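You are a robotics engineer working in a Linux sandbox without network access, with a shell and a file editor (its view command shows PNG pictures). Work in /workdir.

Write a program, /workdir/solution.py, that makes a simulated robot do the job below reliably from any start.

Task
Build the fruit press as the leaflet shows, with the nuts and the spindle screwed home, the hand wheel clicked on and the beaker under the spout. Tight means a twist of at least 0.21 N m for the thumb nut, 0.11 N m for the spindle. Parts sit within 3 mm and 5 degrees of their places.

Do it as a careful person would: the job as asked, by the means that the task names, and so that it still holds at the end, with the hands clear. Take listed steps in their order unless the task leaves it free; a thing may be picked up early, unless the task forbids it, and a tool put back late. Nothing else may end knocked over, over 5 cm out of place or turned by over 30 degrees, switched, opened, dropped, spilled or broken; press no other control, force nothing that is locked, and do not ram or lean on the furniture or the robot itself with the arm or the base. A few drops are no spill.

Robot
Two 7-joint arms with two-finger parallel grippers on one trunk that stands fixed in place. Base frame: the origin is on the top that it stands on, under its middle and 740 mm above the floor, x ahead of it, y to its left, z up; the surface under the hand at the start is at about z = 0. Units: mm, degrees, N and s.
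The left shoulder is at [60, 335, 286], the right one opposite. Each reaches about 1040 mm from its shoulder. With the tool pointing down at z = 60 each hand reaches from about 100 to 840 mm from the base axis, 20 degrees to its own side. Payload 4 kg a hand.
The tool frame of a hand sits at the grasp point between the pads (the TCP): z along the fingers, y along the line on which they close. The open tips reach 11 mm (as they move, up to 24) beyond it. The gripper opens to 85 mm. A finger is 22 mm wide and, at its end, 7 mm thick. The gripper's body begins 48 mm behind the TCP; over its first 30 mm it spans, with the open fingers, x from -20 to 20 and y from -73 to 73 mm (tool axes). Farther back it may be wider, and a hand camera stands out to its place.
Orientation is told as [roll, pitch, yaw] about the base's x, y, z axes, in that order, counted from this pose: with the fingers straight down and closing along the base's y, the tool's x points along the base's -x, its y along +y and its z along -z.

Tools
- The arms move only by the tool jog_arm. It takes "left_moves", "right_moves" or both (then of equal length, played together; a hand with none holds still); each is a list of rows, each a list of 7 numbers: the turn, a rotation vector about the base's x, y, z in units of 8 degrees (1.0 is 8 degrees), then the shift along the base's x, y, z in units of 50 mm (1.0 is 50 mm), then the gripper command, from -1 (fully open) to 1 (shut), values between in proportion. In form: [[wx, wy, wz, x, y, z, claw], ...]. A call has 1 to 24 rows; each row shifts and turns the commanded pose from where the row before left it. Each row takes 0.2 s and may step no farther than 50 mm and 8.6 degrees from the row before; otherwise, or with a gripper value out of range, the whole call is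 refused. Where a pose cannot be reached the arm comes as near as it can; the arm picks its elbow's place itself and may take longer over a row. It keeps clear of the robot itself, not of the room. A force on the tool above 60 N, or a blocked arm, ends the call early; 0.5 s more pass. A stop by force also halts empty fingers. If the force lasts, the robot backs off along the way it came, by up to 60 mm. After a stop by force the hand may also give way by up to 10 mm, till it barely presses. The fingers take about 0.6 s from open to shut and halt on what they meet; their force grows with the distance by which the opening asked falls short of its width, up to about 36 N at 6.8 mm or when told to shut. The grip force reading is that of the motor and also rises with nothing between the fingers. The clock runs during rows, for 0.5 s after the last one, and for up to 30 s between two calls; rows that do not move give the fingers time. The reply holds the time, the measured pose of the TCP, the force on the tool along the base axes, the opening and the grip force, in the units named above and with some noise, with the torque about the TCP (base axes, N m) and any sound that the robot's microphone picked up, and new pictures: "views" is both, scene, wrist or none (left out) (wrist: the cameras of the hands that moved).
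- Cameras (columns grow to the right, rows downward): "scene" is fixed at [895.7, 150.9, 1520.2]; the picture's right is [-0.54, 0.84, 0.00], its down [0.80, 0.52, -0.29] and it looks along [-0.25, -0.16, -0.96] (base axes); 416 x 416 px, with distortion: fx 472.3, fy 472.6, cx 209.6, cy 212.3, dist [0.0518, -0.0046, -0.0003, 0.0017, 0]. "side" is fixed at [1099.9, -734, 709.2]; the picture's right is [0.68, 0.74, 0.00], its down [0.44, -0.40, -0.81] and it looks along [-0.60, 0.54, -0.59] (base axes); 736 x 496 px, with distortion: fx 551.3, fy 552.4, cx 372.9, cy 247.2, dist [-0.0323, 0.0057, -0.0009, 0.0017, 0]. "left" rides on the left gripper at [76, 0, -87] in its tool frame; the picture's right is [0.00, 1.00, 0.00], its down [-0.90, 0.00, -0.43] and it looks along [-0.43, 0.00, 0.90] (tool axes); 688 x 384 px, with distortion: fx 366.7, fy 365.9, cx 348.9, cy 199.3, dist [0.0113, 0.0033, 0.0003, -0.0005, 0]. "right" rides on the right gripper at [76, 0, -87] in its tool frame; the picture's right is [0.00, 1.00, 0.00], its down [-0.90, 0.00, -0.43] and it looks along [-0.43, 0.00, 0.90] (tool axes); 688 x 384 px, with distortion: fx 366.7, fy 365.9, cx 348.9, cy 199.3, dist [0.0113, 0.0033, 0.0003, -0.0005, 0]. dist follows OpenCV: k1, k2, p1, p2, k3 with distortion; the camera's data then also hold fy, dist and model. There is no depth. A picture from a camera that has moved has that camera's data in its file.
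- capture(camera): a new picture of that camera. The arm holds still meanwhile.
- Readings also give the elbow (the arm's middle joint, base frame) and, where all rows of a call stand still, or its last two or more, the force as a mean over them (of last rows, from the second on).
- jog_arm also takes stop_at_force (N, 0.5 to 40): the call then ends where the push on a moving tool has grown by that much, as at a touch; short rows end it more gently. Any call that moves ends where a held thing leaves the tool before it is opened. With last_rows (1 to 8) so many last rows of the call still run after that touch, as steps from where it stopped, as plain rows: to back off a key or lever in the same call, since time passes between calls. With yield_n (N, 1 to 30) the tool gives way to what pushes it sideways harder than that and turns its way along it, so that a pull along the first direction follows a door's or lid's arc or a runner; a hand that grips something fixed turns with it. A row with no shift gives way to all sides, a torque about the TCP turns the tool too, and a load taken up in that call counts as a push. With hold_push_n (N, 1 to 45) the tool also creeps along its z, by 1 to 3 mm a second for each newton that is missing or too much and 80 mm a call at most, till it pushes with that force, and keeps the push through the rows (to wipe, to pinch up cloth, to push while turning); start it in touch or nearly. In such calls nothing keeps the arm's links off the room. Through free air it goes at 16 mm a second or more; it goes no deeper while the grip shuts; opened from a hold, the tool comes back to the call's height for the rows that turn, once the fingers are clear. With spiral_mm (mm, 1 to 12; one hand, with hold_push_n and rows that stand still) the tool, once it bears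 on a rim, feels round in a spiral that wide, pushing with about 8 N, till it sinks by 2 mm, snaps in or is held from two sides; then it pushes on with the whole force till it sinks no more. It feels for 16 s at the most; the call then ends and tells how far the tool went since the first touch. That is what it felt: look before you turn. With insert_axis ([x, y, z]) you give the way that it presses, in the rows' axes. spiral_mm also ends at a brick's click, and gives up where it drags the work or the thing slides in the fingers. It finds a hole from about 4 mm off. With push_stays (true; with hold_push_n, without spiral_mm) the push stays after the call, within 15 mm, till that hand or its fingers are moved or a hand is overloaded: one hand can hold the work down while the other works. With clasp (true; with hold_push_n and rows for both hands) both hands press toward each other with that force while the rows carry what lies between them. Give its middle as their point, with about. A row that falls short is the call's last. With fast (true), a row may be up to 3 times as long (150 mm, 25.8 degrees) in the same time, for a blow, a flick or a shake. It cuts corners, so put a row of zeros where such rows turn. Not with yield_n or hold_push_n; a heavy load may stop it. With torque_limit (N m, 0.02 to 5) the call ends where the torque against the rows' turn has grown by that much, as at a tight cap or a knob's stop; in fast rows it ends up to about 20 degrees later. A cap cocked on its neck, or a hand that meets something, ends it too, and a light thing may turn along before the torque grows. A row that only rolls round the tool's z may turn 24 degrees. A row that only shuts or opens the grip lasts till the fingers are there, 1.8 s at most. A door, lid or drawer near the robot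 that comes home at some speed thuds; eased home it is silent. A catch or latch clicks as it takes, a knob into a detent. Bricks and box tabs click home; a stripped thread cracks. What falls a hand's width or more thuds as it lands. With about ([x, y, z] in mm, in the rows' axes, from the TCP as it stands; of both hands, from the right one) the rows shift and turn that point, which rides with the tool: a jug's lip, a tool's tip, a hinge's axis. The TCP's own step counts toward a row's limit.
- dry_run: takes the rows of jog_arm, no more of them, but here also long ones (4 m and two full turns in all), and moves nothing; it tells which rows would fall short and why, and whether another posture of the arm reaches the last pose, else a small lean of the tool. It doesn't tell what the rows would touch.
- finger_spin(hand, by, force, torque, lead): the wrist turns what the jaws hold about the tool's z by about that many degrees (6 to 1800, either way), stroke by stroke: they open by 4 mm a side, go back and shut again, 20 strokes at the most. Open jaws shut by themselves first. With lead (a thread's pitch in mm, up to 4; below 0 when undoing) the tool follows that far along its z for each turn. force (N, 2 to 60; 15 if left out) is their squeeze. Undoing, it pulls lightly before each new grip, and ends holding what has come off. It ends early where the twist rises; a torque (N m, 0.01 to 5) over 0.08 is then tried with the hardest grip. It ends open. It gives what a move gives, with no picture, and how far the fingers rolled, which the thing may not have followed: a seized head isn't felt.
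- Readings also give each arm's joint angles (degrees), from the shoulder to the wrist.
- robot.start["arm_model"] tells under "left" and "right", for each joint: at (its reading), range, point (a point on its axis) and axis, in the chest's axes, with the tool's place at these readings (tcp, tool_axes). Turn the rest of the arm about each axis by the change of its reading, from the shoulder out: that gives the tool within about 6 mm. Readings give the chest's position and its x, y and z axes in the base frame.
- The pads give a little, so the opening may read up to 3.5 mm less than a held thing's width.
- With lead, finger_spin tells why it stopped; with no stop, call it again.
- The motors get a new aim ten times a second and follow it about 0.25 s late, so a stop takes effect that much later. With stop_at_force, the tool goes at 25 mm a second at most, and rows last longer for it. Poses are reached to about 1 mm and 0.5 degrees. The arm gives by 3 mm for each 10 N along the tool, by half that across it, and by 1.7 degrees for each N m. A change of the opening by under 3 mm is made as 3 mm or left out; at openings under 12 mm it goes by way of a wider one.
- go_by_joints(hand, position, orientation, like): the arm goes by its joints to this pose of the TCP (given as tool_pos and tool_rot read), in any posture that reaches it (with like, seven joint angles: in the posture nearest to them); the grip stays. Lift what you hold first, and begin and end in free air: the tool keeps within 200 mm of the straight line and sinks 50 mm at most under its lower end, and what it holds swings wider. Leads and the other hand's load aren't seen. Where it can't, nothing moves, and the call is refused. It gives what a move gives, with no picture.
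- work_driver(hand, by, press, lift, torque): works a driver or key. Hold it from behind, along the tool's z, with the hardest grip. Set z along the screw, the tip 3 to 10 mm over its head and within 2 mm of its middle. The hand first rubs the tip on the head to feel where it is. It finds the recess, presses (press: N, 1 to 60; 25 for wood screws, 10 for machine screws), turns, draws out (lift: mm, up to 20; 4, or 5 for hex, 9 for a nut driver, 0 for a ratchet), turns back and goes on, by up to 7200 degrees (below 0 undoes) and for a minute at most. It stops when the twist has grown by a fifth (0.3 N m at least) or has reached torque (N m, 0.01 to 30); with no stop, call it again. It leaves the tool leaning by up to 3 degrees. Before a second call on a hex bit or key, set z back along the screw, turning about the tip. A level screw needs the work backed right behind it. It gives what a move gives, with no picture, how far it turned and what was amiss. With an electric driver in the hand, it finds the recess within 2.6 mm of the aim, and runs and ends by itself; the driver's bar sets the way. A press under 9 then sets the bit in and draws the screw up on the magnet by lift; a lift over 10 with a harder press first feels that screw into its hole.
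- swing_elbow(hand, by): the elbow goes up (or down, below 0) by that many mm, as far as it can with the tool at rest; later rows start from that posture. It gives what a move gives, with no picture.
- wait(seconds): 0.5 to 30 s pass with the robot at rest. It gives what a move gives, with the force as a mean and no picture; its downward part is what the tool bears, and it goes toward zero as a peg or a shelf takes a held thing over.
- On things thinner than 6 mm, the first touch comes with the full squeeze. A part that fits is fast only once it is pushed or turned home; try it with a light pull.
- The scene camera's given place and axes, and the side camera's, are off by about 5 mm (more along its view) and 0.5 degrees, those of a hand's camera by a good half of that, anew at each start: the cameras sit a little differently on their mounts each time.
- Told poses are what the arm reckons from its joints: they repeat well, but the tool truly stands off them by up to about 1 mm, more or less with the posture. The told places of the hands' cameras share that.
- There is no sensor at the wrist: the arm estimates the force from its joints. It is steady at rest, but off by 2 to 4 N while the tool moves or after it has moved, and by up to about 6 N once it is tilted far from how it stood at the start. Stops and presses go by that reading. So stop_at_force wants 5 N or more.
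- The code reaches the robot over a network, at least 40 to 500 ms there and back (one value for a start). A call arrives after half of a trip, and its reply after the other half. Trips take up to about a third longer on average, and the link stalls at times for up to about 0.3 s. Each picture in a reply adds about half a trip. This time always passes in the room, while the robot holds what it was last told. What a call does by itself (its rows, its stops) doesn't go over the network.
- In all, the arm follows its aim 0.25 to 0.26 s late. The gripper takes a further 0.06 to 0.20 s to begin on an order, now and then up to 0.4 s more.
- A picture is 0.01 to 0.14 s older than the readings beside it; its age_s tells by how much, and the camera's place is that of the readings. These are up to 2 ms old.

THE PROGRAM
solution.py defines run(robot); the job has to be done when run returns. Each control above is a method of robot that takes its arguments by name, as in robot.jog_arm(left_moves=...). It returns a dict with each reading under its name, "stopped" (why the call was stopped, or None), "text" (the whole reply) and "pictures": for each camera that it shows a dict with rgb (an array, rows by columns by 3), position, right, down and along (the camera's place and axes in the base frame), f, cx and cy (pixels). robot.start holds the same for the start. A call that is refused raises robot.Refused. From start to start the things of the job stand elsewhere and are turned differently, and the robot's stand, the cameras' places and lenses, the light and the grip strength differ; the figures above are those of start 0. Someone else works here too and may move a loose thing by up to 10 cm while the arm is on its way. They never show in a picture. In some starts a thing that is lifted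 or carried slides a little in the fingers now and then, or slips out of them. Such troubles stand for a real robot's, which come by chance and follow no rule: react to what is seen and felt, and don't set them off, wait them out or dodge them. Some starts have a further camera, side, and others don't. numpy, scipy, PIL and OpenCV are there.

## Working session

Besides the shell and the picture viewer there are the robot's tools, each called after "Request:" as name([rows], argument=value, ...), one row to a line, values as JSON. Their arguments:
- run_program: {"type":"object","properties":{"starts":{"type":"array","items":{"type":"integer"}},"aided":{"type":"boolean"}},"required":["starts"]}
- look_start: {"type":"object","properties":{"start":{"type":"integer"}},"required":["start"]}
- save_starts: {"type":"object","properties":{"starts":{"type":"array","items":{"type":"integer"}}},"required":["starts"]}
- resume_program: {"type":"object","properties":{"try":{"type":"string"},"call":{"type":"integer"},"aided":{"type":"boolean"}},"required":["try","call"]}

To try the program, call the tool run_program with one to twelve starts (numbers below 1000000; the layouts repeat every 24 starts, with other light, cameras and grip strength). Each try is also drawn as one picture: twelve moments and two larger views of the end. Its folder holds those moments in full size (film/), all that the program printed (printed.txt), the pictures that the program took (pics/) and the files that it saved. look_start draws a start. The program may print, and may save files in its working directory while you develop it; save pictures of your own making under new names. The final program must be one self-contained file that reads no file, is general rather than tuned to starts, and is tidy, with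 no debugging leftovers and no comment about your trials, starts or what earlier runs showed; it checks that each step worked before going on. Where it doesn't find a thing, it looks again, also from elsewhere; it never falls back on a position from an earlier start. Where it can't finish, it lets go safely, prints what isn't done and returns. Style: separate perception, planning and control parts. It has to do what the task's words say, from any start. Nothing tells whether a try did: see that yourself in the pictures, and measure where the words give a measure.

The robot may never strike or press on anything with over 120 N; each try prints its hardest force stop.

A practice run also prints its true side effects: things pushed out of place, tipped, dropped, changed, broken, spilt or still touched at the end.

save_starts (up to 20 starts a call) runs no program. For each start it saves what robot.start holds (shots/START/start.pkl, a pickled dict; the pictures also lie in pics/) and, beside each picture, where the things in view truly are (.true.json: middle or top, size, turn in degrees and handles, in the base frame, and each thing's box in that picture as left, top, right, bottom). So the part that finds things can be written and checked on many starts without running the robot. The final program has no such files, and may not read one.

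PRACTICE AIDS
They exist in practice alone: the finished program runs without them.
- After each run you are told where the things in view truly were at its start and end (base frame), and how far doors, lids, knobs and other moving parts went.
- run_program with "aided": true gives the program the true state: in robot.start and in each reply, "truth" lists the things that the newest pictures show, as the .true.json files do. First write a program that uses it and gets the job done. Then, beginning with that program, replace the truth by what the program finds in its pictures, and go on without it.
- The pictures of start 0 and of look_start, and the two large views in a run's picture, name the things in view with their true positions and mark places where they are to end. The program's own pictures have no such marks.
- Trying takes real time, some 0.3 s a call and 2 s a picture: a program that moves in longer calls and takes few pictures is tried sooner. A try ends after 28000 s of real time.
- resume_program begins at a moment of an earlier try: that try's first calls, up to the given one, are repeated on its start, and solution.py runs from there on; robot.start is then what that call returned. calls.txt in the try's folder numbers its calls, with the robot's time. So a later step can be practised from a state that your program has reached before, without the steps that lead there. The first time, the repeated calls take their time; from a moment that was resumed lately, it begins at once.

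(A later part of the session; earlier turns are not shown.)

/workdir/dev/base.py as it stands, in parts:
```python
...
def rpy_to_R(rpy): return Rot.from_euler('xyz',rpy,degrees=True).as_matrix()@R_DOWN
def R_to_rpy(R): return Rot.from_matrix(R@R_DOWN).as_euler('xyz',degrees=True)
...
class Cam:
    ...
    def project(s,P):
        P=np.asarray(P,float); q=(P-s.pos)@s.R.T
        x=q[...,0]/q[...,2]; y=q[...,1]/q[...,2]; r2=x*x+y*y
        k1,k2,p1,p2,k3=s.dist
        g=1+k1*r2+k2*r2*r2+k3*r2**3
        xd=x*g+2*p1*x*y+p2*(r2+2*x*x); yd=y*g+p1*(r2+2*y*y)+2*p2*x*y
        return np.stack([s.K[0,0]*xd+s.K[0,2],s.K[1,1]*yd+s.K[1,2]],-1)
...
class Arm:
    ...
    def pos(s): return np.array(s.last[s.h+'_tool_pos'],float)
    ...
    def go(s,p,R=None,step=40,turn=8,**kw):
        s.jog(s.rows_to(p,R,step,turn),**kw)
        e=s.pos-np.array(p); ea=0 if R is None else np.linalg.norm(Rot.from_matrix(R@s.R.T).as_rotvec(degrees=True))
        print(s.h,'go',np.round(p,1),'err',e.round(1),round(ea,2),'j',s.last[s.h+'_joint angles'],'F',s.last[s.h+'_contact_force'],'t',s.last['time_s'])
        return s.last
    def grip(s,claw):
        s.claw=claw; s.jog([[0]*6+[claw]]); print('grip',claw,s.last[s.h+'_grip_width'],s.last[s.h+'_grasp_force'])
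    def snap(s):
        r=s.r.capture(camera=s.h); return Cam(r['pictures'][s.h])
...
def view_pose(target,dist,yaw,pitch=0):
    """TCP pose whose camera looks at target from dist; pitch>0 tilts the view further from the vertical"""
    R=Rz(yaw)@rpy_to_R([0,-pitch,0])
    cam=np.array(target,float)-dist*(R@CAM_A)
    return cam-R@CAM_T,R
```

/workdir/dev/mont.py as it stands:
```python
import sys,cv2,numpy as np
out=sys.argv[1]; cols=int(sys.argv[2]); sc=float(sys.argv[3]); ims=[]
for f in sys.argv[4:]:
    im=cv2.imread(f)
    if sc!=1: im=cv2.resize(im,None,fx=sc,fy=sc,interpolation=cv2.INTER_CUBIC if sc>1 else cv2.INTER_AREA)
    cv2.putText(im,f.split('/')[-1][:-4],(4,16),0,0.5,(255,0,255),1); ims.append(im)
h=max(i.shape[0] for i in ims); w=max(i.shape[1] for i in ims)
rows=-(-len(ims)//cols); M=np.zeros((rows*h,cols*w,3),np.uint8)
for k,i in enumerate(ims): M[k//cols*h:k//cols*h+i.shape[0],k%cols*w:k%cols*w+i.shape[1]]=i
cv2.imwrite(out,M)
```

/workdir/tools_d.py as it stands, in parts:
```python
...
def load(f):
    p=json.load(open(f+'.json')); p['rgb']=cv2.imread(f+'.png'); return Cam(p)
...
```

View /workdir/tmp/a.png

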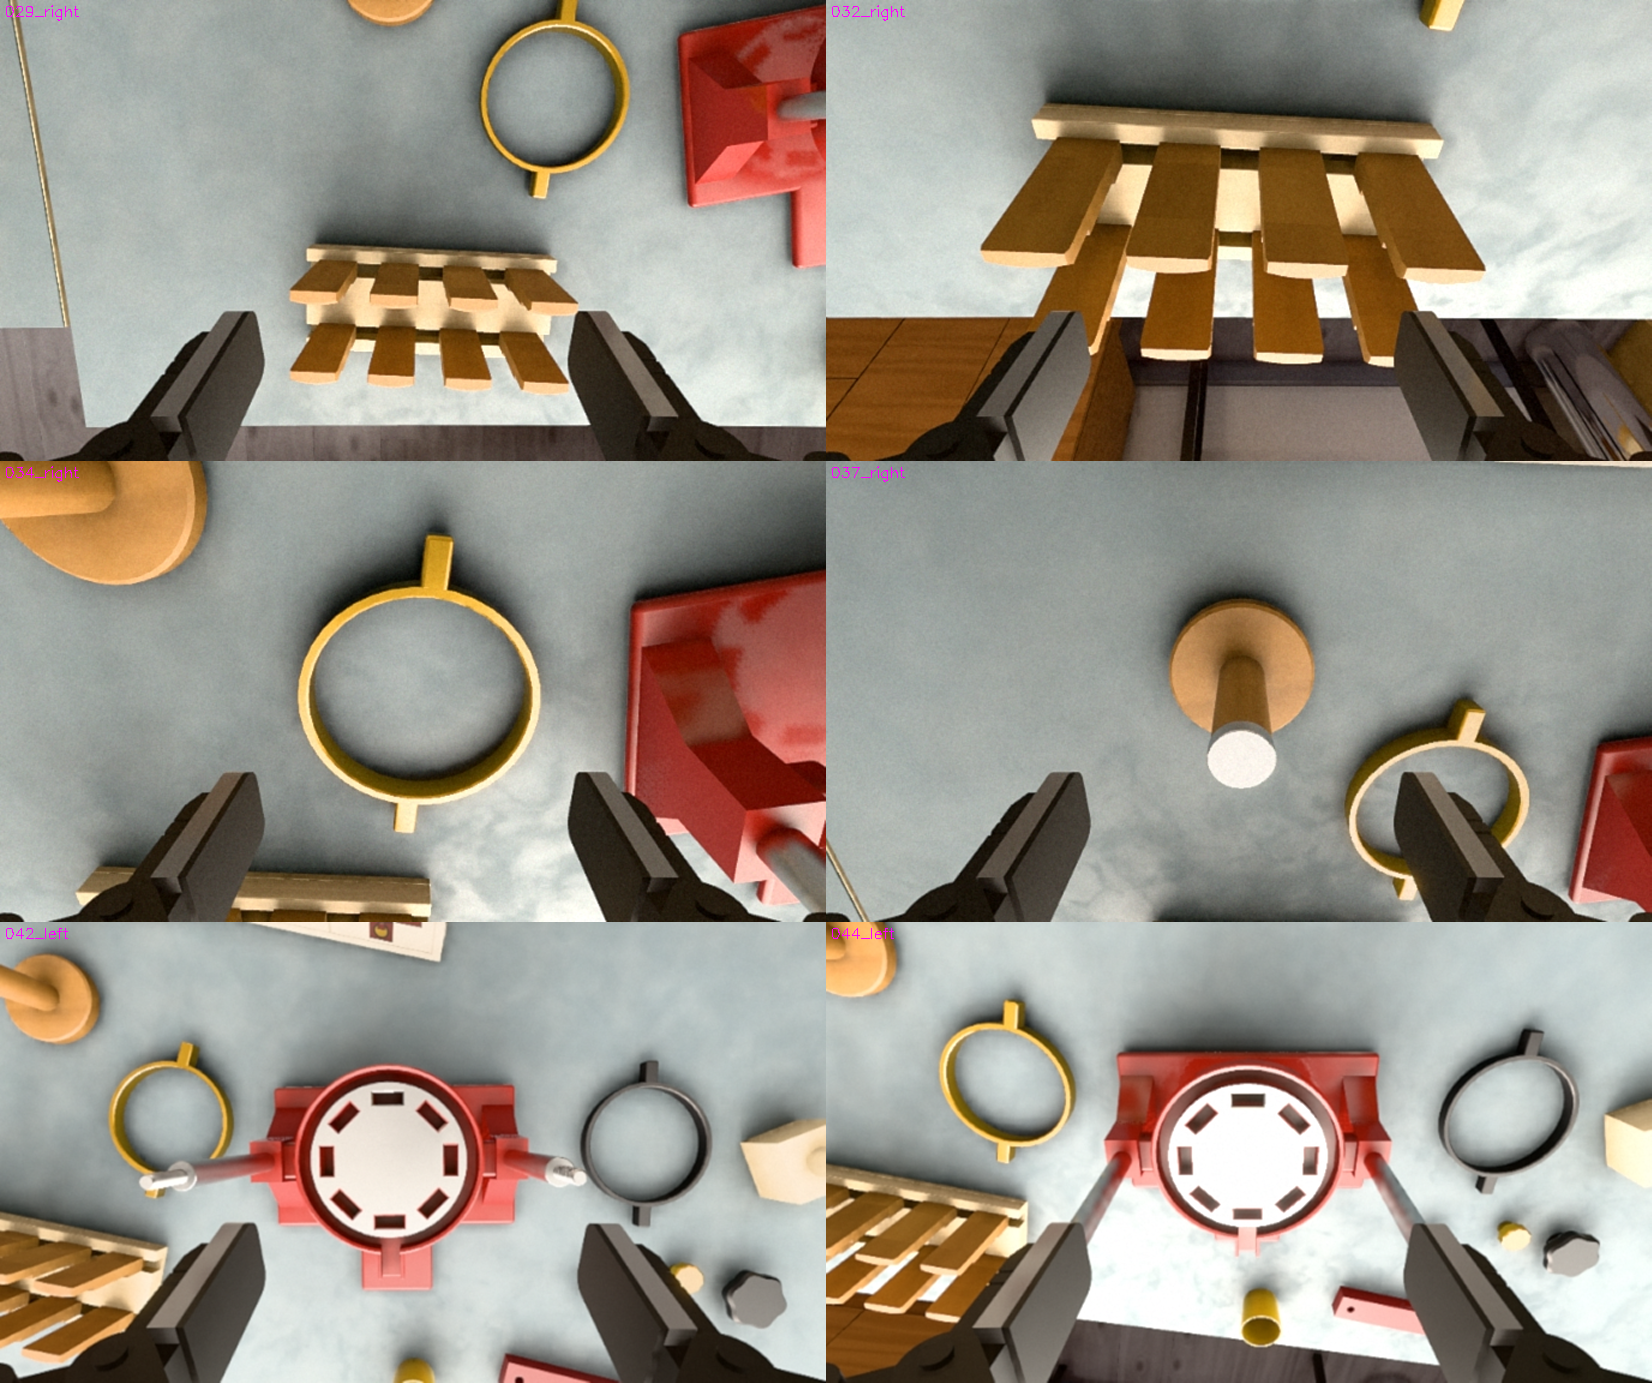

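View /workdir/tmp/b.png

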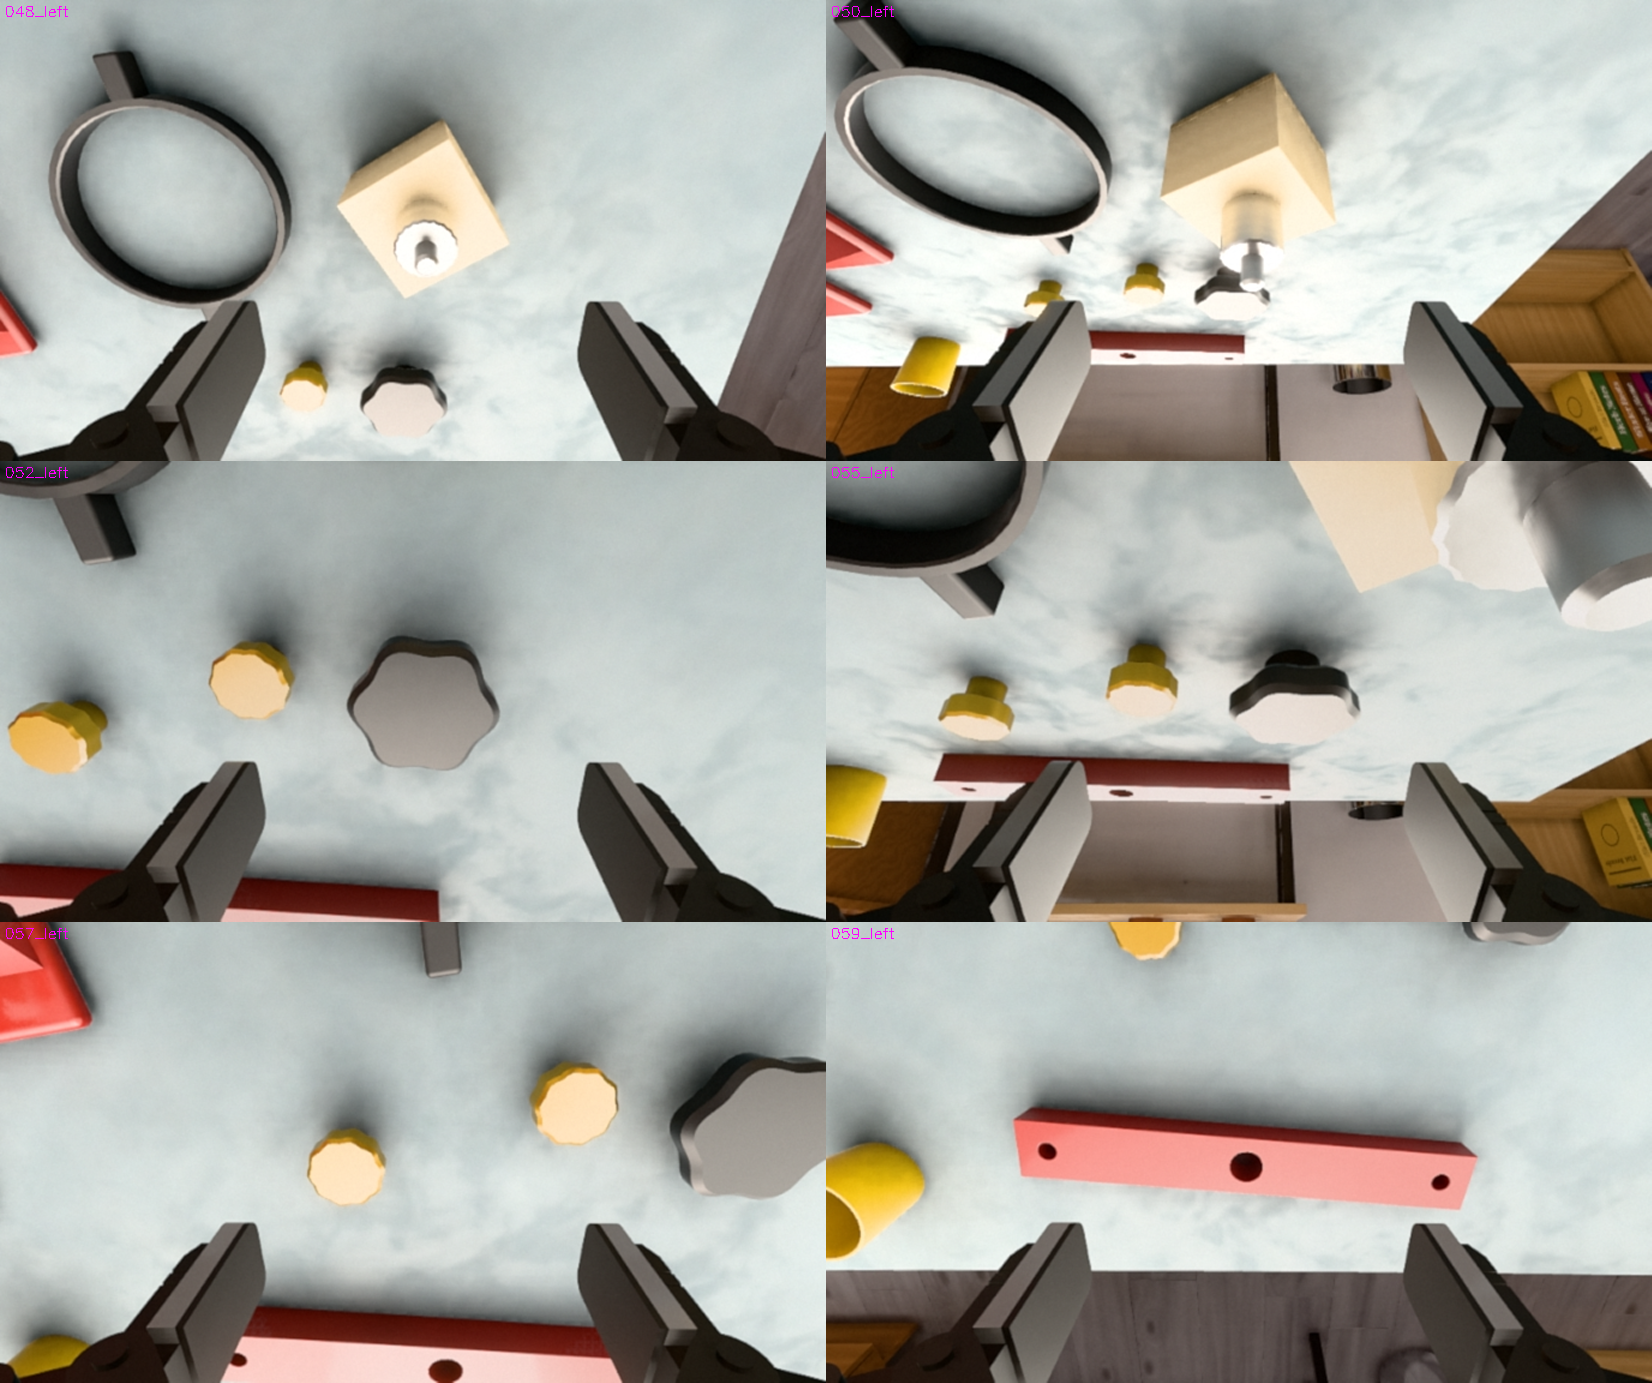

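```bash
cd /workdir; cat > dev/kin0.py <<'E'
import numpy as np
from scipy.spatial.transform import Rotation as Rot
class Kin:
    def __init__(s,start,hand):
        m=start['arm_model'][hand]
        s.q0=np.array(m['at']); s.lim=np.array(m['range']); off=np.array(start['chest position'])
        s.pt=np.array(m['point'])+off; s.ax=np.array(m['axis']); s.ax/=np.linalg.norm(s.ax,axis=1)[:,None]
        s.tcp=np.array(m['tcp'])+off; s.R=np.array(m['tool_axes']).T
    def fk(s,q):
        R=np.eye(3);t=np.zeros(3);P=[];A=[]
        for i in range(7):
            P.append(R@s.pt[i]+t);A.append(R@s.ax[i])
            Ri=Rot.from_rotvec(s.ax[i]*np.radians(q[i]-s.q0[i])).as_matrix()
            t=t+R@(s.pt[i]-Ri@s.pt[i]);R=R@Ri
        return R@s.tcp+t,R@s.R,np.array(P),np.array(A)
E
cat > tools_e.py <<'E'
import pickle,sys; sys.path.insert(0,'dev')
from base import *; from kin0 import *
np.set_printoptions(suppress=True,precision=2,linewidth=150)
st=pickle.load(open('shots/21/start.pkl','rb'))
for h in ('left','right'):
    k=Kin(st,h)
    p,R,P,A=k.fk(np.zeros(7)); print(h,p,'\n',R,'\n',np.c_[P,A])
k=Kin(st,'left')
for q in ([20.9, 40.4, 44.4, 52.3, -25.8, 117.7, -175.5],[2.9, 64.9, 63.6, 48.4, -54.2, 89.4, -140.9],[-12.2, 44.4, 46.1, 118.0, -97.9, 52.4, -54.3]):
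    p,R,P,A=k.fk(q); print(p,R_to_rpy(R),P[3])
k=Kin(st,'right')
p,R,P,A=k.fk([19.5, 60.6, -19.4, 15.4, 10.7, 118.2, 152.4]); print(p,R_to_rpy(R),np.linalg.norm(P[5]-P[1]))
E
python3 tools_e.py
```

```text
left [  59.97  328.67 1330.61] 
 [[-1.  0. -0.]
 [-0. -1. -0.]
 [-0. -0.  1.]] 
 [[  59.9   330.    157.6     0.      0.     -1.  ]
 [  59.95  335.41  285.9    -0.      1.      0.  ]
 [  59.94  341.77  496.27    0.      0.      1.  ]
 [  59.95  335.38  706.74   -0.      1.      0.  ]
 [  59.96  328.97  915.13    0.     -0.      1.  ]
 [  60.03  328.82 1021.11   -0.      1.      0.  ]
 [  60.    328.65 1188.51   -0.     -0.      1.  ]]
right [  59.97 -328.62 1330.44] 
 [[-1. -0.  0.]
 [ 0. -1. -0.]
 [ 0. -0.  1.]] 
 [[  59.9  -330.    157.6     0.      0.      1.  ]
 [  59.94 -335.41  285.9     0.      1.      0.  ]
 [  59.85 -341.72  496.28    0.     -0.     -1.  ]
 [  59.89 -335.36  706.67    0.      1.      0.  ]
 [  59.97 -329.    915.04   -0.      0.     -1.  ]
 [  59.91 -328.82 1020.94    0.      1.      0.  ]
 [  59.89 -328.67 1188.44   -0.      0.     -1.  ]]
[512.63 282.53 344.82] [-0.4  22.03  8.72] [320.52 238.22 603.49]
[687.33 513.2  138.34] [-0.3   0.42  0.07] [443.44 319.55 459.23]
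[523.07 600.13  86.98] [  0.13 -35.13   0.02] [349.41 400.13 583.35]
[600.32 -81.98 277.11] [-0.35 14.8  -0.43] 728.3361379567219
```

```bash
cd /workdir; cat > dev/ex2.py <<'E'
def run(robot):
    L=Arm(robot,'left');Rr=Arm(robot,'right')
    print([ (t['name'],t['centre']) for t in robot.start['truth']] if isinstance(robot.start['truth'],list) else robot.start['truth'])
    R=rpy_to_R([0,0,-93])
    Rr.go([641,-151,200],R); Rr.snap(); Rr.grip(0.2)
    Rr.go([641,-151,140],R); Rr.snap()
    Rr.go([641,-151,107],R,step=10); Rr.snap(); Rr.grip(1); Rr.snap()
    Rr.go([641,-151,200],R,step=10); Rr.snap()
    Rr.go([480,-60,430],R); Rr.snap()
    L.go([400,400,430],rpy_to_R([0,0,-90]))
    p,Rl=view_pose([480,-60,385],190,-90,60); L.go(p,Rl); L.snap()
    for yaw in (-135,-180,-225,-270):
        Rr.go([480,-60,430],rpy_to_R([0,0,yaw])); L.snap()
    p,Rl=view_pose([480,-60,350],160,-90,75); L.go(p,Rl); L.snap()
    for yaw in (-225,-180,-135,-90):
        Rr.go([480,-60,430],rpy_to_R([0,0,yaw])); L.snap()
    p,Rl=view_pose([480,-60,490],300,-90,64.5); L.go(p,Rl); L.snap()
    Rr.go([480,-60,430],rpy_to_R([0,0,-180])); L.snap()
    Rr.go([641,-151,200],R)
    Rr.go([641,-151,107],R,step=10,stop_at_force=10); Rr.grip(0.2)
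    Rr.go([641,-151,200],R); Rr.snap()
    Rr.go([480,-60,430],rpy_to_R([0,0,-90])); L.snap(); Rr.grip(-1); L.snap(); Rr.grip(1); L.snap()
    Rr.go([480,-300,400],R)
    L.go([450,300,430],rpy_to_R([0,0,-90]))
    for t,d,yaw,pi in [([505,252,80],330,-80,0),([505,252,100],300,-125,20),([505,252,80],260,-170,0),([560,262,60],260,-170,-25),([505,252,80],290,-215,10),([505,252,80],330,-260,0),([505,252,80],290,-305,10)]:
        p,R=view_pose(t,d,yaw,pi); L.go([L.pos[0],L.pos[1],max(L.pos[2],300)]); L.go([p[0],p[1],max(p[2],300)],R); L.go(p,R); L.snap()
    L.go([500,400,360],rpy_to_R([0,0,-200]))
    L.go([600,450,360],rpy_to_R([0,0,-90]))
    p,R=view_pose([590,267,60],230,-80,45); L.go([p[0],p[1],300],R); L.go(p,R); L.snap()
    p,R=view_pose([488,349,220],200,-40,55); L.go([L.pos[0],L.pos[1]+50,330]); L.go([p[0],p[1],330],R); L.go(p,R); L.snap()
E
cat dev/base.py dev/ex2.py > solution.py
```

```text
(no output)
```

Request:
run_program(starts=[21], aided=true)

```text
start 21: the program ran to its end; ended at 107 s after 88 calls; force stops 0; side effects: none; picture: runs/004_start21/film.png
truly, at the start (base frame, mm): fruit press base middle [532.0, 257.0, 123.0], turned 100.0 degrees; stave middle [697.0, -153.0, 57.0], turned -93.0 degrees; stave middle [700.0, -102.0, 57.0], turned -93.0 degrees; stave middle [703.0, -50.0, 57.0], turned -93.0 degrees; stave middle [705.0, 2.0, 57.0], turned -93.0 degrees; stave middle [641.0, -151.0, 57.0], turned -93.0 degrees; stave middle [644.0, -99.0, 57.0], turned -93.0 degrees; stave middle [647.0, -47.0, 57.0], turned -93.0 degrees; stave middle [649.0, 5.0, 57.0], turned -93.0 degrees; black hoop middle [453.0, 497.0, 8.0], turned 98.0 degrees; brass hoop middle [504.0, 26.0, 8.0], turned 84.0 degrees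; plunger middle [404.0, -104.0, 51.0], turned 98.0 degrees; cross beam middle [716.0, 513.0, 10.0], turned 85.0 degrees; juice beaker middle [731.0, 307.0, 24.0], turned 91.0 degrees; thumb nut middle [603.0, 472.0, 12.0], turned 95.0 degrees; thumb nut middle [577.0, 556.0, 12.0], turned 87.0 degrees
truly, at the end (base frame, mm): fruit press base middle [532.0, 257.0, 123.0], turned 100.0 degrees; stave middle [698.0, -153.0, 57.0], turned -93.0 degrees; stave middle [701.0, -101.0, 57.0], turned -93.0 degrees; stave middle [703.0, -50.0, 57.0], turned -93.0 degrees; stave middle [706.0, 2.0, 57.0], turned -93.0 degrees; stave middle [643.0, -151.0, 57.0], turned -93.0 degrees; stave middle [645.0, -99.0, 57.0], turned -93.0 degrees; stave middle [647.0, -47.0, 57.0], turned -93.0 degrees; stave middle [650.0, 5.0, 57.0], turned -93.0 degrees; black hoop middle [453.0, 497.0, 8.0], turned 98.0 degrees; brass hoop middle [504.0, 26.0, 8.0], turned 84.0 degrees; plunger middle [404.0, -104.0, 51.0], turned 98.0 degrees; cross beam middle [716.0, 513.0, 10.0], turned 85.0 degrees; juice beaker middle [731.0, 307.0, 24.0], turned 91.0 degrees; thumb nut middle [603.0, 472.0, 12.0], turned 95.0 degrees; thumb nut middle [577.0, 556.0, 12.0], turned 87.0 degrees
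3.7
left go [540.5 258.3 227.6] err [0.1 0.  0.1] 0.17 j [-1.5, 29.0, -15.6, 84.2, 8.2, 68.1, -25.2] F [-1.7, 0.3, 1.2] t 74.7
left go [540.6 258.3 300. ] err [-0.6  0.3  0.4] 0 j [-1.4, 25.8, -15.7, 75.4, 6.9, 79.7, -24.0] F [1.2, 1.5, 0.7] t 75.9
left go [530.8 256.8 300. ] err [ 0.5  0.4 -0.2] 0.58 j [2.8, 9.5, -14.2, 103.3, 17.7, 46.0, -36.4] F [-0.7, 0.5, 1.9] t 77.3
left go [530.8 256.8 209. ] err [ 0.  -0.9  0.3] 0.14 j [7.4, 16.1, -10.1, 113.9, 27.8, 30.3, -48.2] F [-1.4, 0.7, 1.4] t 78.5
left go [530.8 255.9 300. ] err [-0.9  0.7  0.3] 0 j [4.4, 9.4, -13.3, 103.5, 19.1, 46.2, -37.7] F [0.2, 0.6, 1.0] t 79.9
left go [569.4 206.9 300. ] err [-0.1 -0.2 -0.4] 0.42 j [5.6, 40.4, -23.5, 52.9, 16.9, 99.2, 10.8] F [-2.2, 0.7, 0.3] t 82.3
left go [569.4 206.9 243.5] err [0.6 0.4 0.4] 0.22 j [4.6, 41.6, -23.2, 61.3, 17.1, 89.8, 9.9] F [-1.0, 0.6, 0.6] t 83.3
left go [570.  207.3 300. ] err [-0.4 -0.6 -0.2] 0 j [5.6, 40.1, -23.0, 53.3, 16.5, 98.7, 11.5] F [0.3, 1.4, 1.0] t 84.7
left go [516.5 186.7 300. ] err [1.1 0.9 0.3] 0.14 j [-5.8, 28.8, -38.5, 76.0, 17.7, 81.2, 48.0] F [-1.1, 1.6, 0.2] t 86.5
left go [516.5 186.7 290.8] err [-1.  -0.7 -0.9] 0.3 j [-5.7, 29.0, -38.3, 77.6, 17.8, 79.6, 47.4] F [-2.5, 0.4, 1.9] t 87.3
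left go [515.5 186.  300. ] err [0.1 0.3 0.6] 0 j [-5.6, 28.6, -38.4, 76.3, 17.5, 81.2, 47.7] F [-0.1, 1.7, -0.4] t 88.3
left go [459.9 187.6 300. ] err [ 0.1  0.2 -0.1] 0.32 j [-7.3, 21.8, -48.3, 89.5, 26.6, 77.7, 80.2] F [0.0, 0.3, 0.5] t 90.3
left go [459.9 187.6 243.5] err [-0.5  0.4 -0. ] 0.23 j [-5.9, 24.8, -46.3, 96.6, 29.7, 69.2, 75.9] F [-0.1, 1.1, 2.3] t 91.3
left go [500 400 360] err [ 1.  -1.3 -0.7] 0.36 j [-24.4, 20.1, -23.0, 74.0, 7.5, 87.5, 22.0] F [-1.3, 0.0, -0.6] t 94.9
left go [600 450 360] err [ 0.5  0.8 -0.7] 0.22 j [-11.4, 35.1, 2.9, 47.8, -1.5, 97.3, -76.4] F [-0.6, 0.5, 0.8] t 98.4
left go [572.4 367.1 300. ] err [-0.1  0.   0.1] 0.21 j [-34.0, 35.8, -10.5, 75.1, -37.2, 84.5, -66.7] F [-2.2, 0.7, 1.5] t 100.2
left go [572.4 367.1 128.9] err [ 0.1 -0.3 -0.4] 0.13 j [-34.1, 48.8, -10.1, 86.1, -39.1, 66.3, -50.6] F [-2.7, 0.0, 1.3] t 101.8
left go [572.5 416.8 330. ] err [-1.1  0.   0.7] 0 j [-37.4, 37.7, -9.4, 65.6, -36.2, 93.4, -67.6] F [-1.1, -0.5, 0.8] t 103.8
left go [424.9 402.  330. ] err [ 0.1 -0.3 -0.1] 0.63 j [-56.7, 6.3, -2.4, 123.0, -59.8, 71.5, -54.4] F [0.0, -0.9, -0.2] t 105.6
left go [424.9 402.  265.2] err [-0.2 -0.1  0.2] 0.58 j [-56.2, 14.4, -2.4, 128.6, -63.6, 64.9, -41.7] F [-0.8, -0.8, 2.6] t 106.7
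```

```bash
cd /workdir; head -34 runs/004_start21/printed.txt | cut -c1-160; P=runs/004_start21/pics; ls $P/*.png | xargs -n1 basename | tr '\n' ' '; F=($(ls $P/*.png | grep -v 000_)); python3 dev/mont.py tmp/a.png 3 0.8 ${F[@]:0:15}; python3 dev/mont.py tmp/b.png 3 0.8 ${F[@]:15:15}
```

```text
[('fruit press base', [532.0, 257.0, 123.0]), ('stave', [697.0, -153.0, 57.0]), ('stave', [700.0, -102.0, 57.0]), ('stave', [703.0, -50.0, 57.0]), ('stave', [70
right go [ 641 -151  200] err [-0.3 -0.3  0.1] 0.3 j [8.0, 47.8, -21.7, 56.2, 16.4, 78.8, 60.8] F [-1.2, 0.2, -0.9] t 3.0
grip 0.2 34.4 0.1
right go [ 641 -151  140] err [-0.3  0.1 -0.6] 0.17 j [7.6, 50.4, -21.1, 62.6, 17.2, 69.6, 59.5] F [-1.3, 0.5, -1.6] t 5.9
right go [ 641 -151  107] err [0.4 0.4 0.2] 0.41 j [7.6, 52.5, -20.7, 64.5, 17.8, 65.9, 59.4] F [-0.6, 0.1, 0.4] t 7.5
grip 1 9.9 34.7
right go [ 641 -151  200] err [ 0.6  0.  -0.7] 0.17 j [7.9, 47.7, -21.5, 56.5, 16.0, 78.2, 60.8] F [-1.0, 0.5, -1.5] t 11.8
right go [480 -60 430] err [-0.1  0.   0.7] 0.1 j [22.0, 29.5, -24.2, 46.5, 12.2, 105.8, 47.0] F [-0.9, -0.6, -0.4] t 14.2
left go [400 400 430] err [-0.3  0.1  0.7] 0.17 j [4.3, 4.3, 17.9, 79.6, -1.2, 96.2, -76.5] F [-0.8, 0.2, -2.0] t 17.4
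left go [480.   16.1 422.1] err [-1.1 -0.3 -0.6] 0.32 j [9.8, 17.6, 4.8, 92.9, -64.2, 76.2, -74.4] F [-1.7, 0.2, 0.9] t 20.1
right go [480 -60 430] err [-0.3  0.4 -0.8] 0.17 j [25.7, 28.6, -15.6, 47.0, 7.8, 105.2, 7.5] F [-0.9, -0.3, -0.5] t 22.1
right go [480 -60 430] err [0.9 0.  0. ] 0.1 j [29.5, 28.1, -6.6, 46.9, 3.2, 105.1, -34.4] F [-0.8, 0.1, -1.1] t 24.1
right go [480 -60 430] err [ 0.4  0.  -0.1] 0.14 j [33.6, 27.6, 2.3, 47.5, -1.2, 104.8, -76.9] F [-0.5, 0.6, -0.1] t 26.1
right go [480 -60 430] err [-0.7 -0.3 -0.4] 0.3 j [38.0, 27.6, 11.2, 47.8, -5.1, 105.1, -119.4] F [-1.6, -0.2, -0.8] t 28.1
left go [480.   -6.4 371.6] err [ 1.   0.6 -0.6] 0.3 j [-2.9, 27.5, -10.9, 105.0, -79.3, 71.9, -50.1] F [-1.5, -0.5, 2.1] t 29.5
right go [480 -60 430] err [ 0.4 -0.7  0.3] 0.22 j [33.6, 27.6, 2.6, 47.3, -1.3, 105.0, -76.9] F [-0.1, -0.3, -0.2] t 31.6
right go [480 -60 430] err [-0.1 -0.2 -0.1] 0.14 j [29.8, 28.0, -6.1, 47.0, 3.0, 105.2, -34.4] F [0.1, 0.7, -0.3] t 33.6
right go [480 -60 430] err [-0.4  0.2  0.1] 0.22 j [26.0, 28.5, -14.7, 47.1, 7.3, 105.2, 7.7] F [-0.5, -0.4, -0.7] t 35.6
right go [480 -60 430] err [-0.1  0.4 -0.1] 0.45 j [22.2, 29.6, -23.5, 46.4, 11.7, 105.9, 50.7] F [-0.9, -0.1, 0.6] t 37.7
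left go [480.  128.8 520.9] err [-0.5 -0.1  1. ] 0.45 j [-13.4, 15.6, -3.6, 80.9, -62.3, 95.6, -79.9] F [0.4, 0.8, 0.4] t 39.9
right go [480 -60 430] err [-0.2  0.7  0.1] 0.32 j [29.1, 27.9, -7.4, 47.3, 3.4, 104.7, -34.7] F [-0.2, 0.9, -0.5] t 43.1
right go [ 641 -151  200] err [1.6 0.  0.1] 0.14 j [7.5, 48.0, -22.6, 56.1, 16.9, 78.6, 60.5] F [-0.6, 0.7, -1.5] t 46.1
right go [ 641 -151  107] err [-1.1 -0.4  1.1] 0.2 j [7.3, 52.4, -21.3, 64.9, 18.4, 65.8, 58.4] F [-2.2, 0.5, 4.2] t 50.4
grip 0.2 33.5 0.0
right go [ 641 -151  200] err [-0.2  0.1  1. ] 0.17 j [7.6, 47.6, -22.3, 56.6, 16.6, 78.4, 60.4] F [0.1, 1.0, -1.1] t 52.7
right go [480 -60 430] err [-0.3  0.9 -1.4] 0.28 j [21.6, 29.6, -25.5, 46.9, 13.1, 105.5, 49.5] F [-0.1, 0.3, -1.1] t 55.1
grip -1 85.2 0.0
grip 1 0.0 28.1
right go [ 480 -300  400] err [-0.3 -0.5 -0.3] 0.33 j [-11.2, 16.1, -21.4, 71.6, 5.6, 93.3, 78.0] F [-0.4, 0.0, -1.0] t 60.7
left go [450 300 430] err [-0.3 -0.3  0.3] 0.66 j [3.7, 11.0, -0.2, 71.6, -0.5, 97.7, -94.2] F [-1.1, -0.1, 2.2] t 63.2
left go [449.7 299.7 430.3] err [ 0.  -0.6 -0.2] 0 j [3.7, 11.0, -0.2, 71.5, -0.5, 97.7, -94.2] F [-1.2, 0.2, 2.0] t 64.0
left go [493.5 317.3 300. ] err [-0.6  0.7 -0.5] 0.2 j [3.0, 17.9, 2.2, 86.4, -0.7, 76.0, -100.7] F [-1.8, -0.2, 3.3] t 65.4
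left go [493.5 317.3 290.8] err [ 0.3 -0.9  0.1] 0.45 j [3.6, 18.0, 2.3, 87.8, -0.2, 74.1, -101.4] F [-0.5, 1.0, 0.5] t 66.2
left go [493.8 316.4 300. ] err [-0.2  0.2  0.3] 0 j [3.6, 17.7, 2.3, 86.5, -0.2, 75.7, -101.4] F [-1.6, 0.1, 1.0] t 67.3
000_left.png 000_right.png 000_scene.png 000_side.png 002_right.png 006_right.png 008_right.png 010_right.png 013_right.png 015_right.png 019_left.png 021_left.png 024_left.png 026_left.png 028_left.png 031_left.png 033_left.png 035_left.png 038_left.png 040_left.png 042_left.png 045_left.png 051_right.png 053_left.png 056_left.png 058_left.png 065_left.png 070_left.png 075_left.png 079_left.png 084_left.png 089_left.png 093_left.png 100_left.png 105_left.png 
```

View /workdir/tmp/a.png

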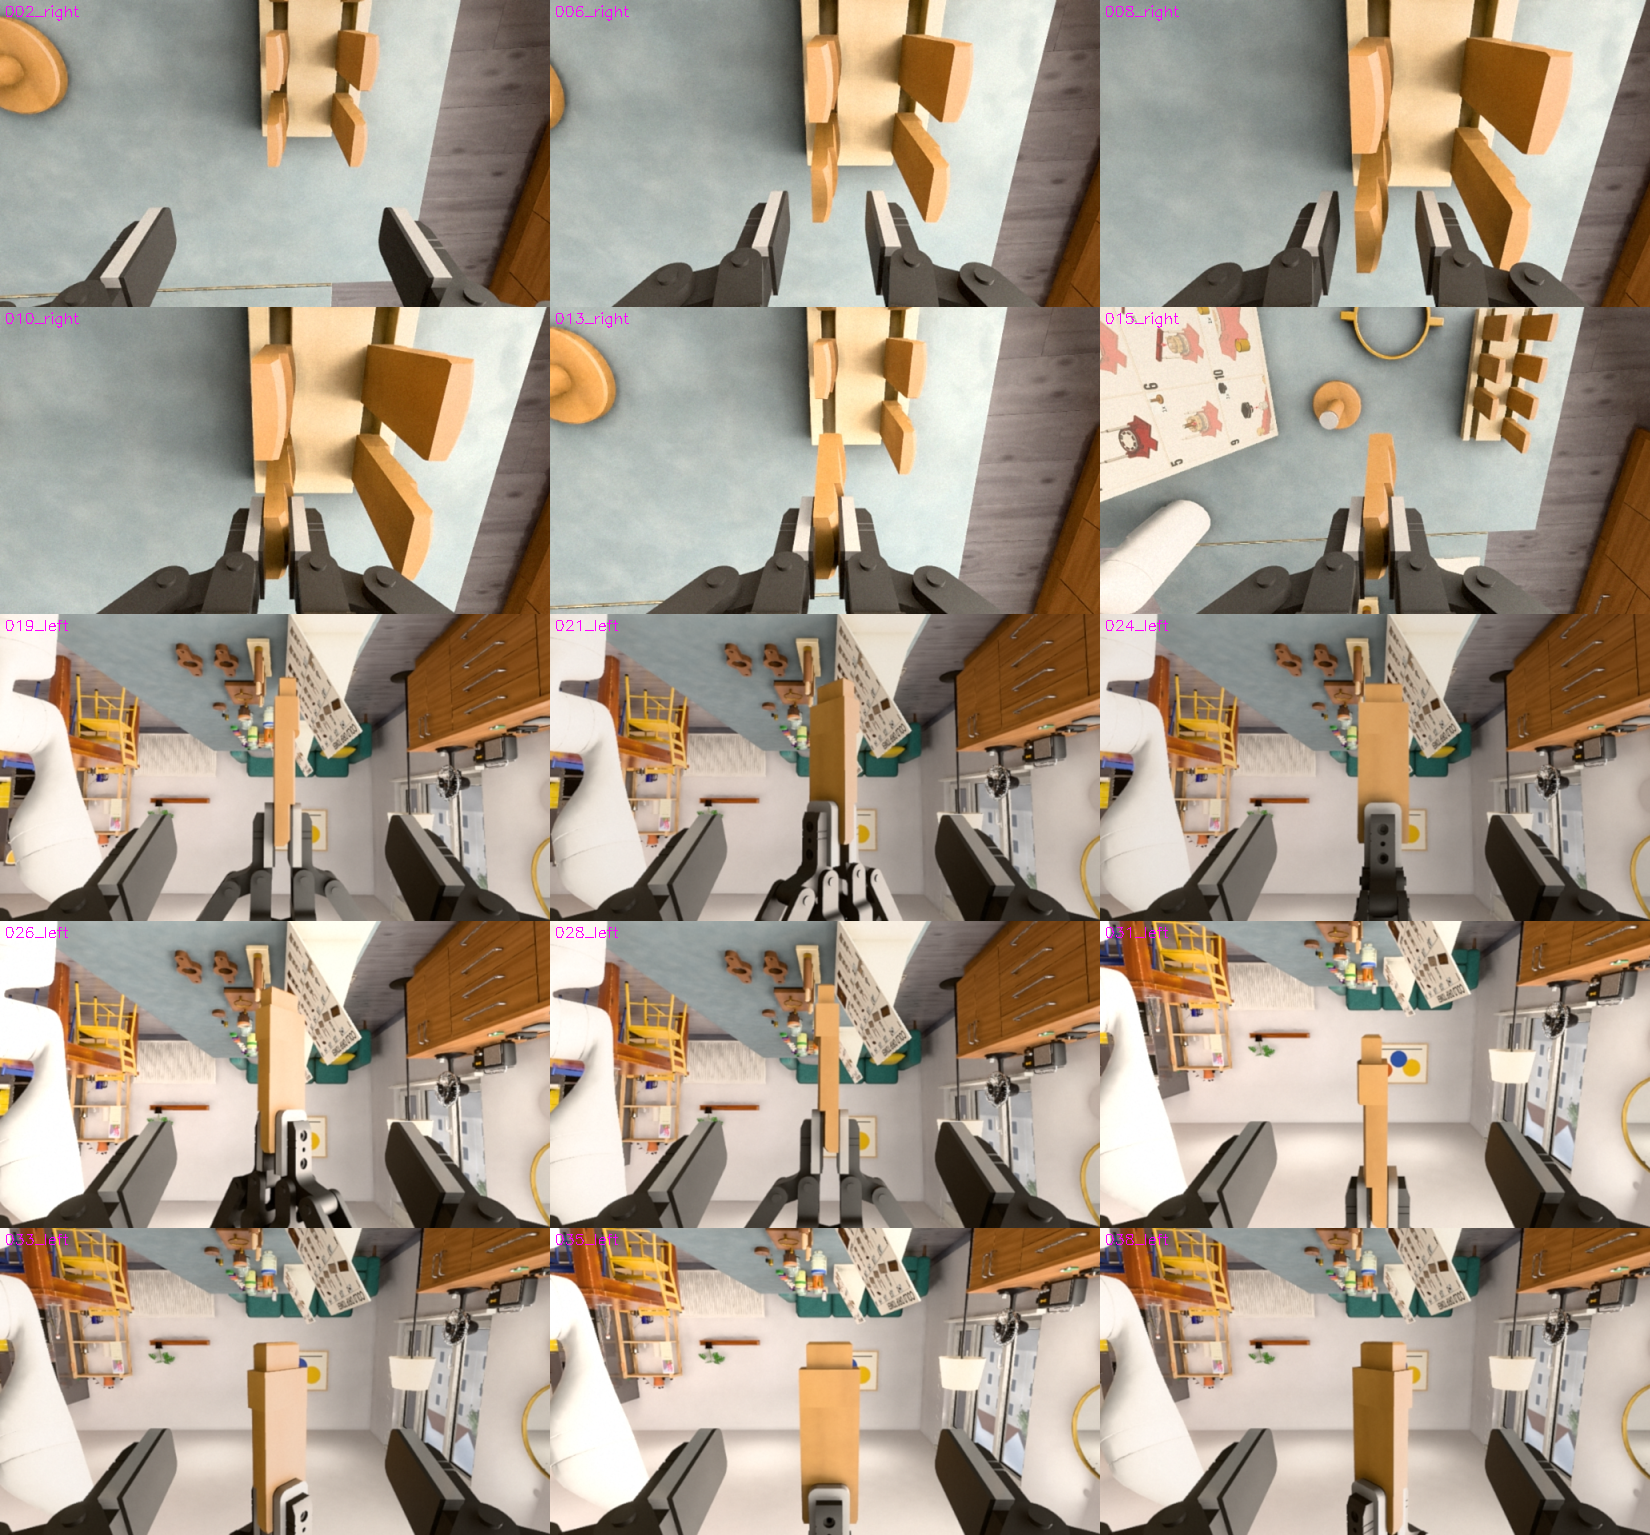

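View /workdir/tmp/b.png

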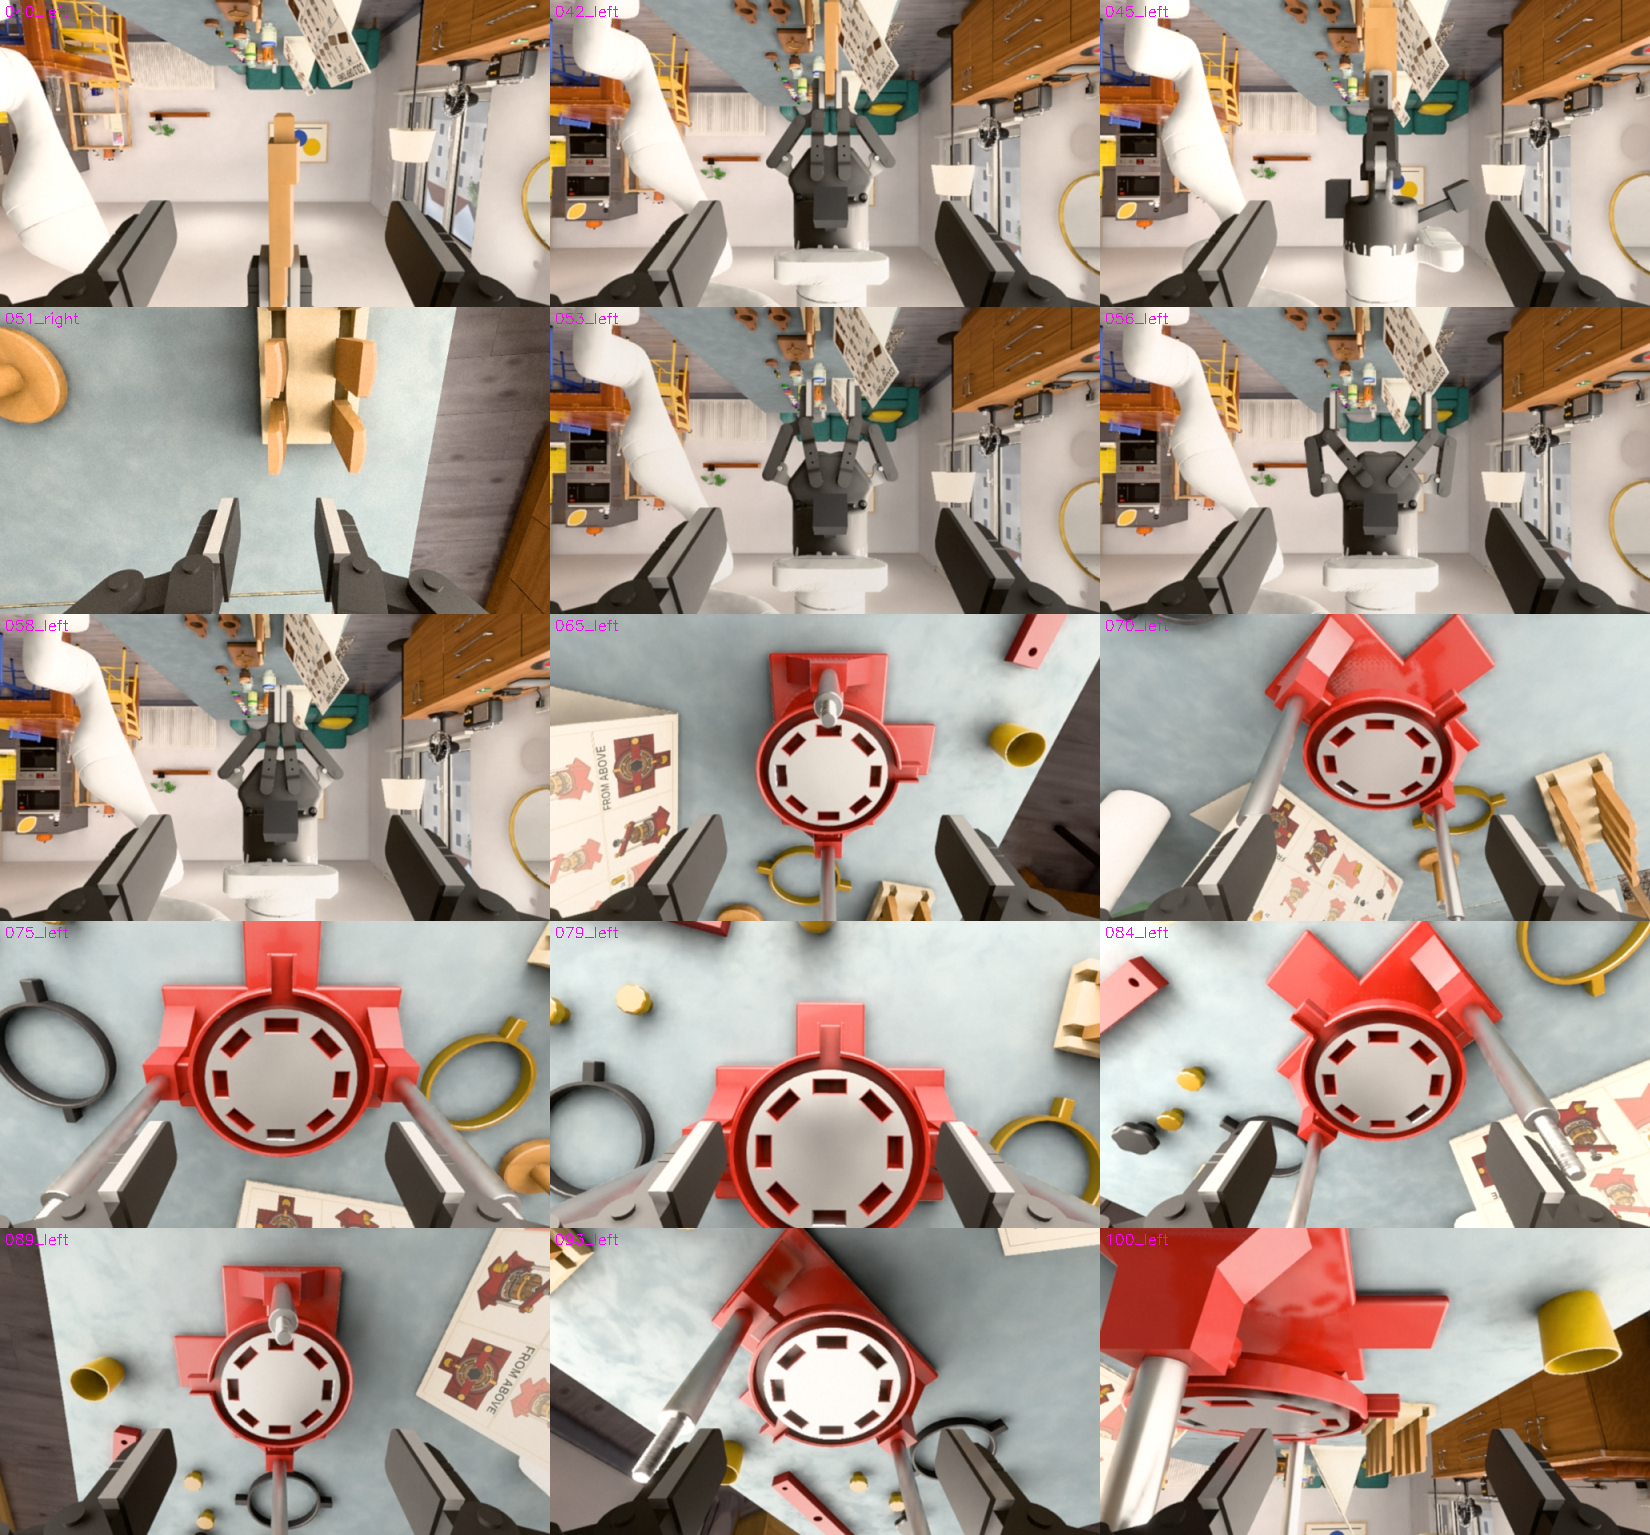

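```bash
cd /workdir; cat > dev/meas.py <<'E'
import sys,json; sys.path.insert(0,'/workdir/dev')
from base import *
np.set_printoptions(suppress=True,precision=2,linewidth=150)
def load(f):
    p=json.load(open(f+'.json')); p['rgb']=cv2.imread(f+'.png'); return Cam(p)
def ortho(c,o,u,v,ur,vr,s=6,grid=10,label=''):
    """u to the right, v up"""
    U,V=np.meshgrid(np.arange(ur[0],ur[1],1/s),np.arange(vr[1],vr[0],-1/s))
    P=np.array(o,float)+U[...,None]*np.array(u,float)+V[...,None]*np.array(v,float)
    m=c.project(P).astype(np.float32)
    im=cv2.remap(c.rgb,m[...,0],m[...,1],cv2.INTER_CUBIC)
    ov=im.copy()
    for a in range(int(np.ceil(ur[0]/grid)*grid),int(ur[1]),grid):
        x=int(round((a-ur[0])*s)); cv2.line(ov,(x,0),(x,im.shape[0]),(255,0,0),1)
    for a in range(int(np.ceil(vr[0]/grid)*grid),int(vr[1]),grid):
        y=int(round((vr[1]-a)*s)); cv2.line(ov,(0,y),(im.shape[1],y),(255,0,0),1)
    im=cv2.addWeighted(im,.7,ov,.3,0)
    for a in range(int(np.ceil(ur[0]/grid)*grid),int(ur[1]),grid):
        cv2.putText(im,str(a),(int(round((a-ur[0])*s))+1,10),0,.35,(255,0,0),1)
    for a in range(int(np.ceil(vr[0]/grid)*grid),int(vr[1]),grid):
        cv2.putText(im,str(a),(1,int(round((vr[1]-a)*s))-2),0,.35,(255,0,0),1)
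    cv2.putText(im,label,(30,im.shape[0]-5),0,.5,(255,0,255),1)
    return im
def hcat(ims):
    h=max(i.shape[0] for i in ims)
    return np.hstack([np.pad(i,((0,h-i.shape[0]),(0,4),(0,0))) for i in ims])
def vcat(ims):
    w=max(i.shape[1] for i in ims)
    return np.vstack([np.pad(i,((0,4),(0,w-i.shape[1]),(0,0))) for i in ims])
E
cat > tools_d.py <<'E'
import sys; sys.path.insert(0,'dev')
from meas import *
P='runs/004_start21/pics/'
o=[480,-60,430]
ims=[ortho(load(P+'031_left'),[480,-60+16,430],[1,0,0],[0,0,1],(-20,20),(-110,10),8),
ortho(load(P+'040_left'),[480,-60+16,430],[1,0,0],[0,0,1],(-20,20),(-110,10),8),
ortho(load(P+'035_left'),[480,-60+2,430],[1,0,0],[0,0,1],(-25,25),(-110,10),8),
ortho(load(P+'028_left'),[480,-60+16,430],[1,0,0],[0,0,1],(-20,20),(-110,10),8),
ortho(load(P+'019_left'),[480,-60+16,430],[1,0,0],[0,0,1],(-20,20),(-110,10),8)]
cv2.imwrite('tmp/a.png',hcat(ims))
ims=[ortho(load(P+n),o,[1,0,0],[0,0,1],r,(-40,170),2.6,20) for n,r in (('042_left',(-80,80)),('045_left',(-70,110)),('053_left',(-80,80)),('056_left',(-80,80)))]
cv2.imwrite('tmp/b.png',hcat(ims))
E
python3 tools_d.py
```

```text
(no output)
```

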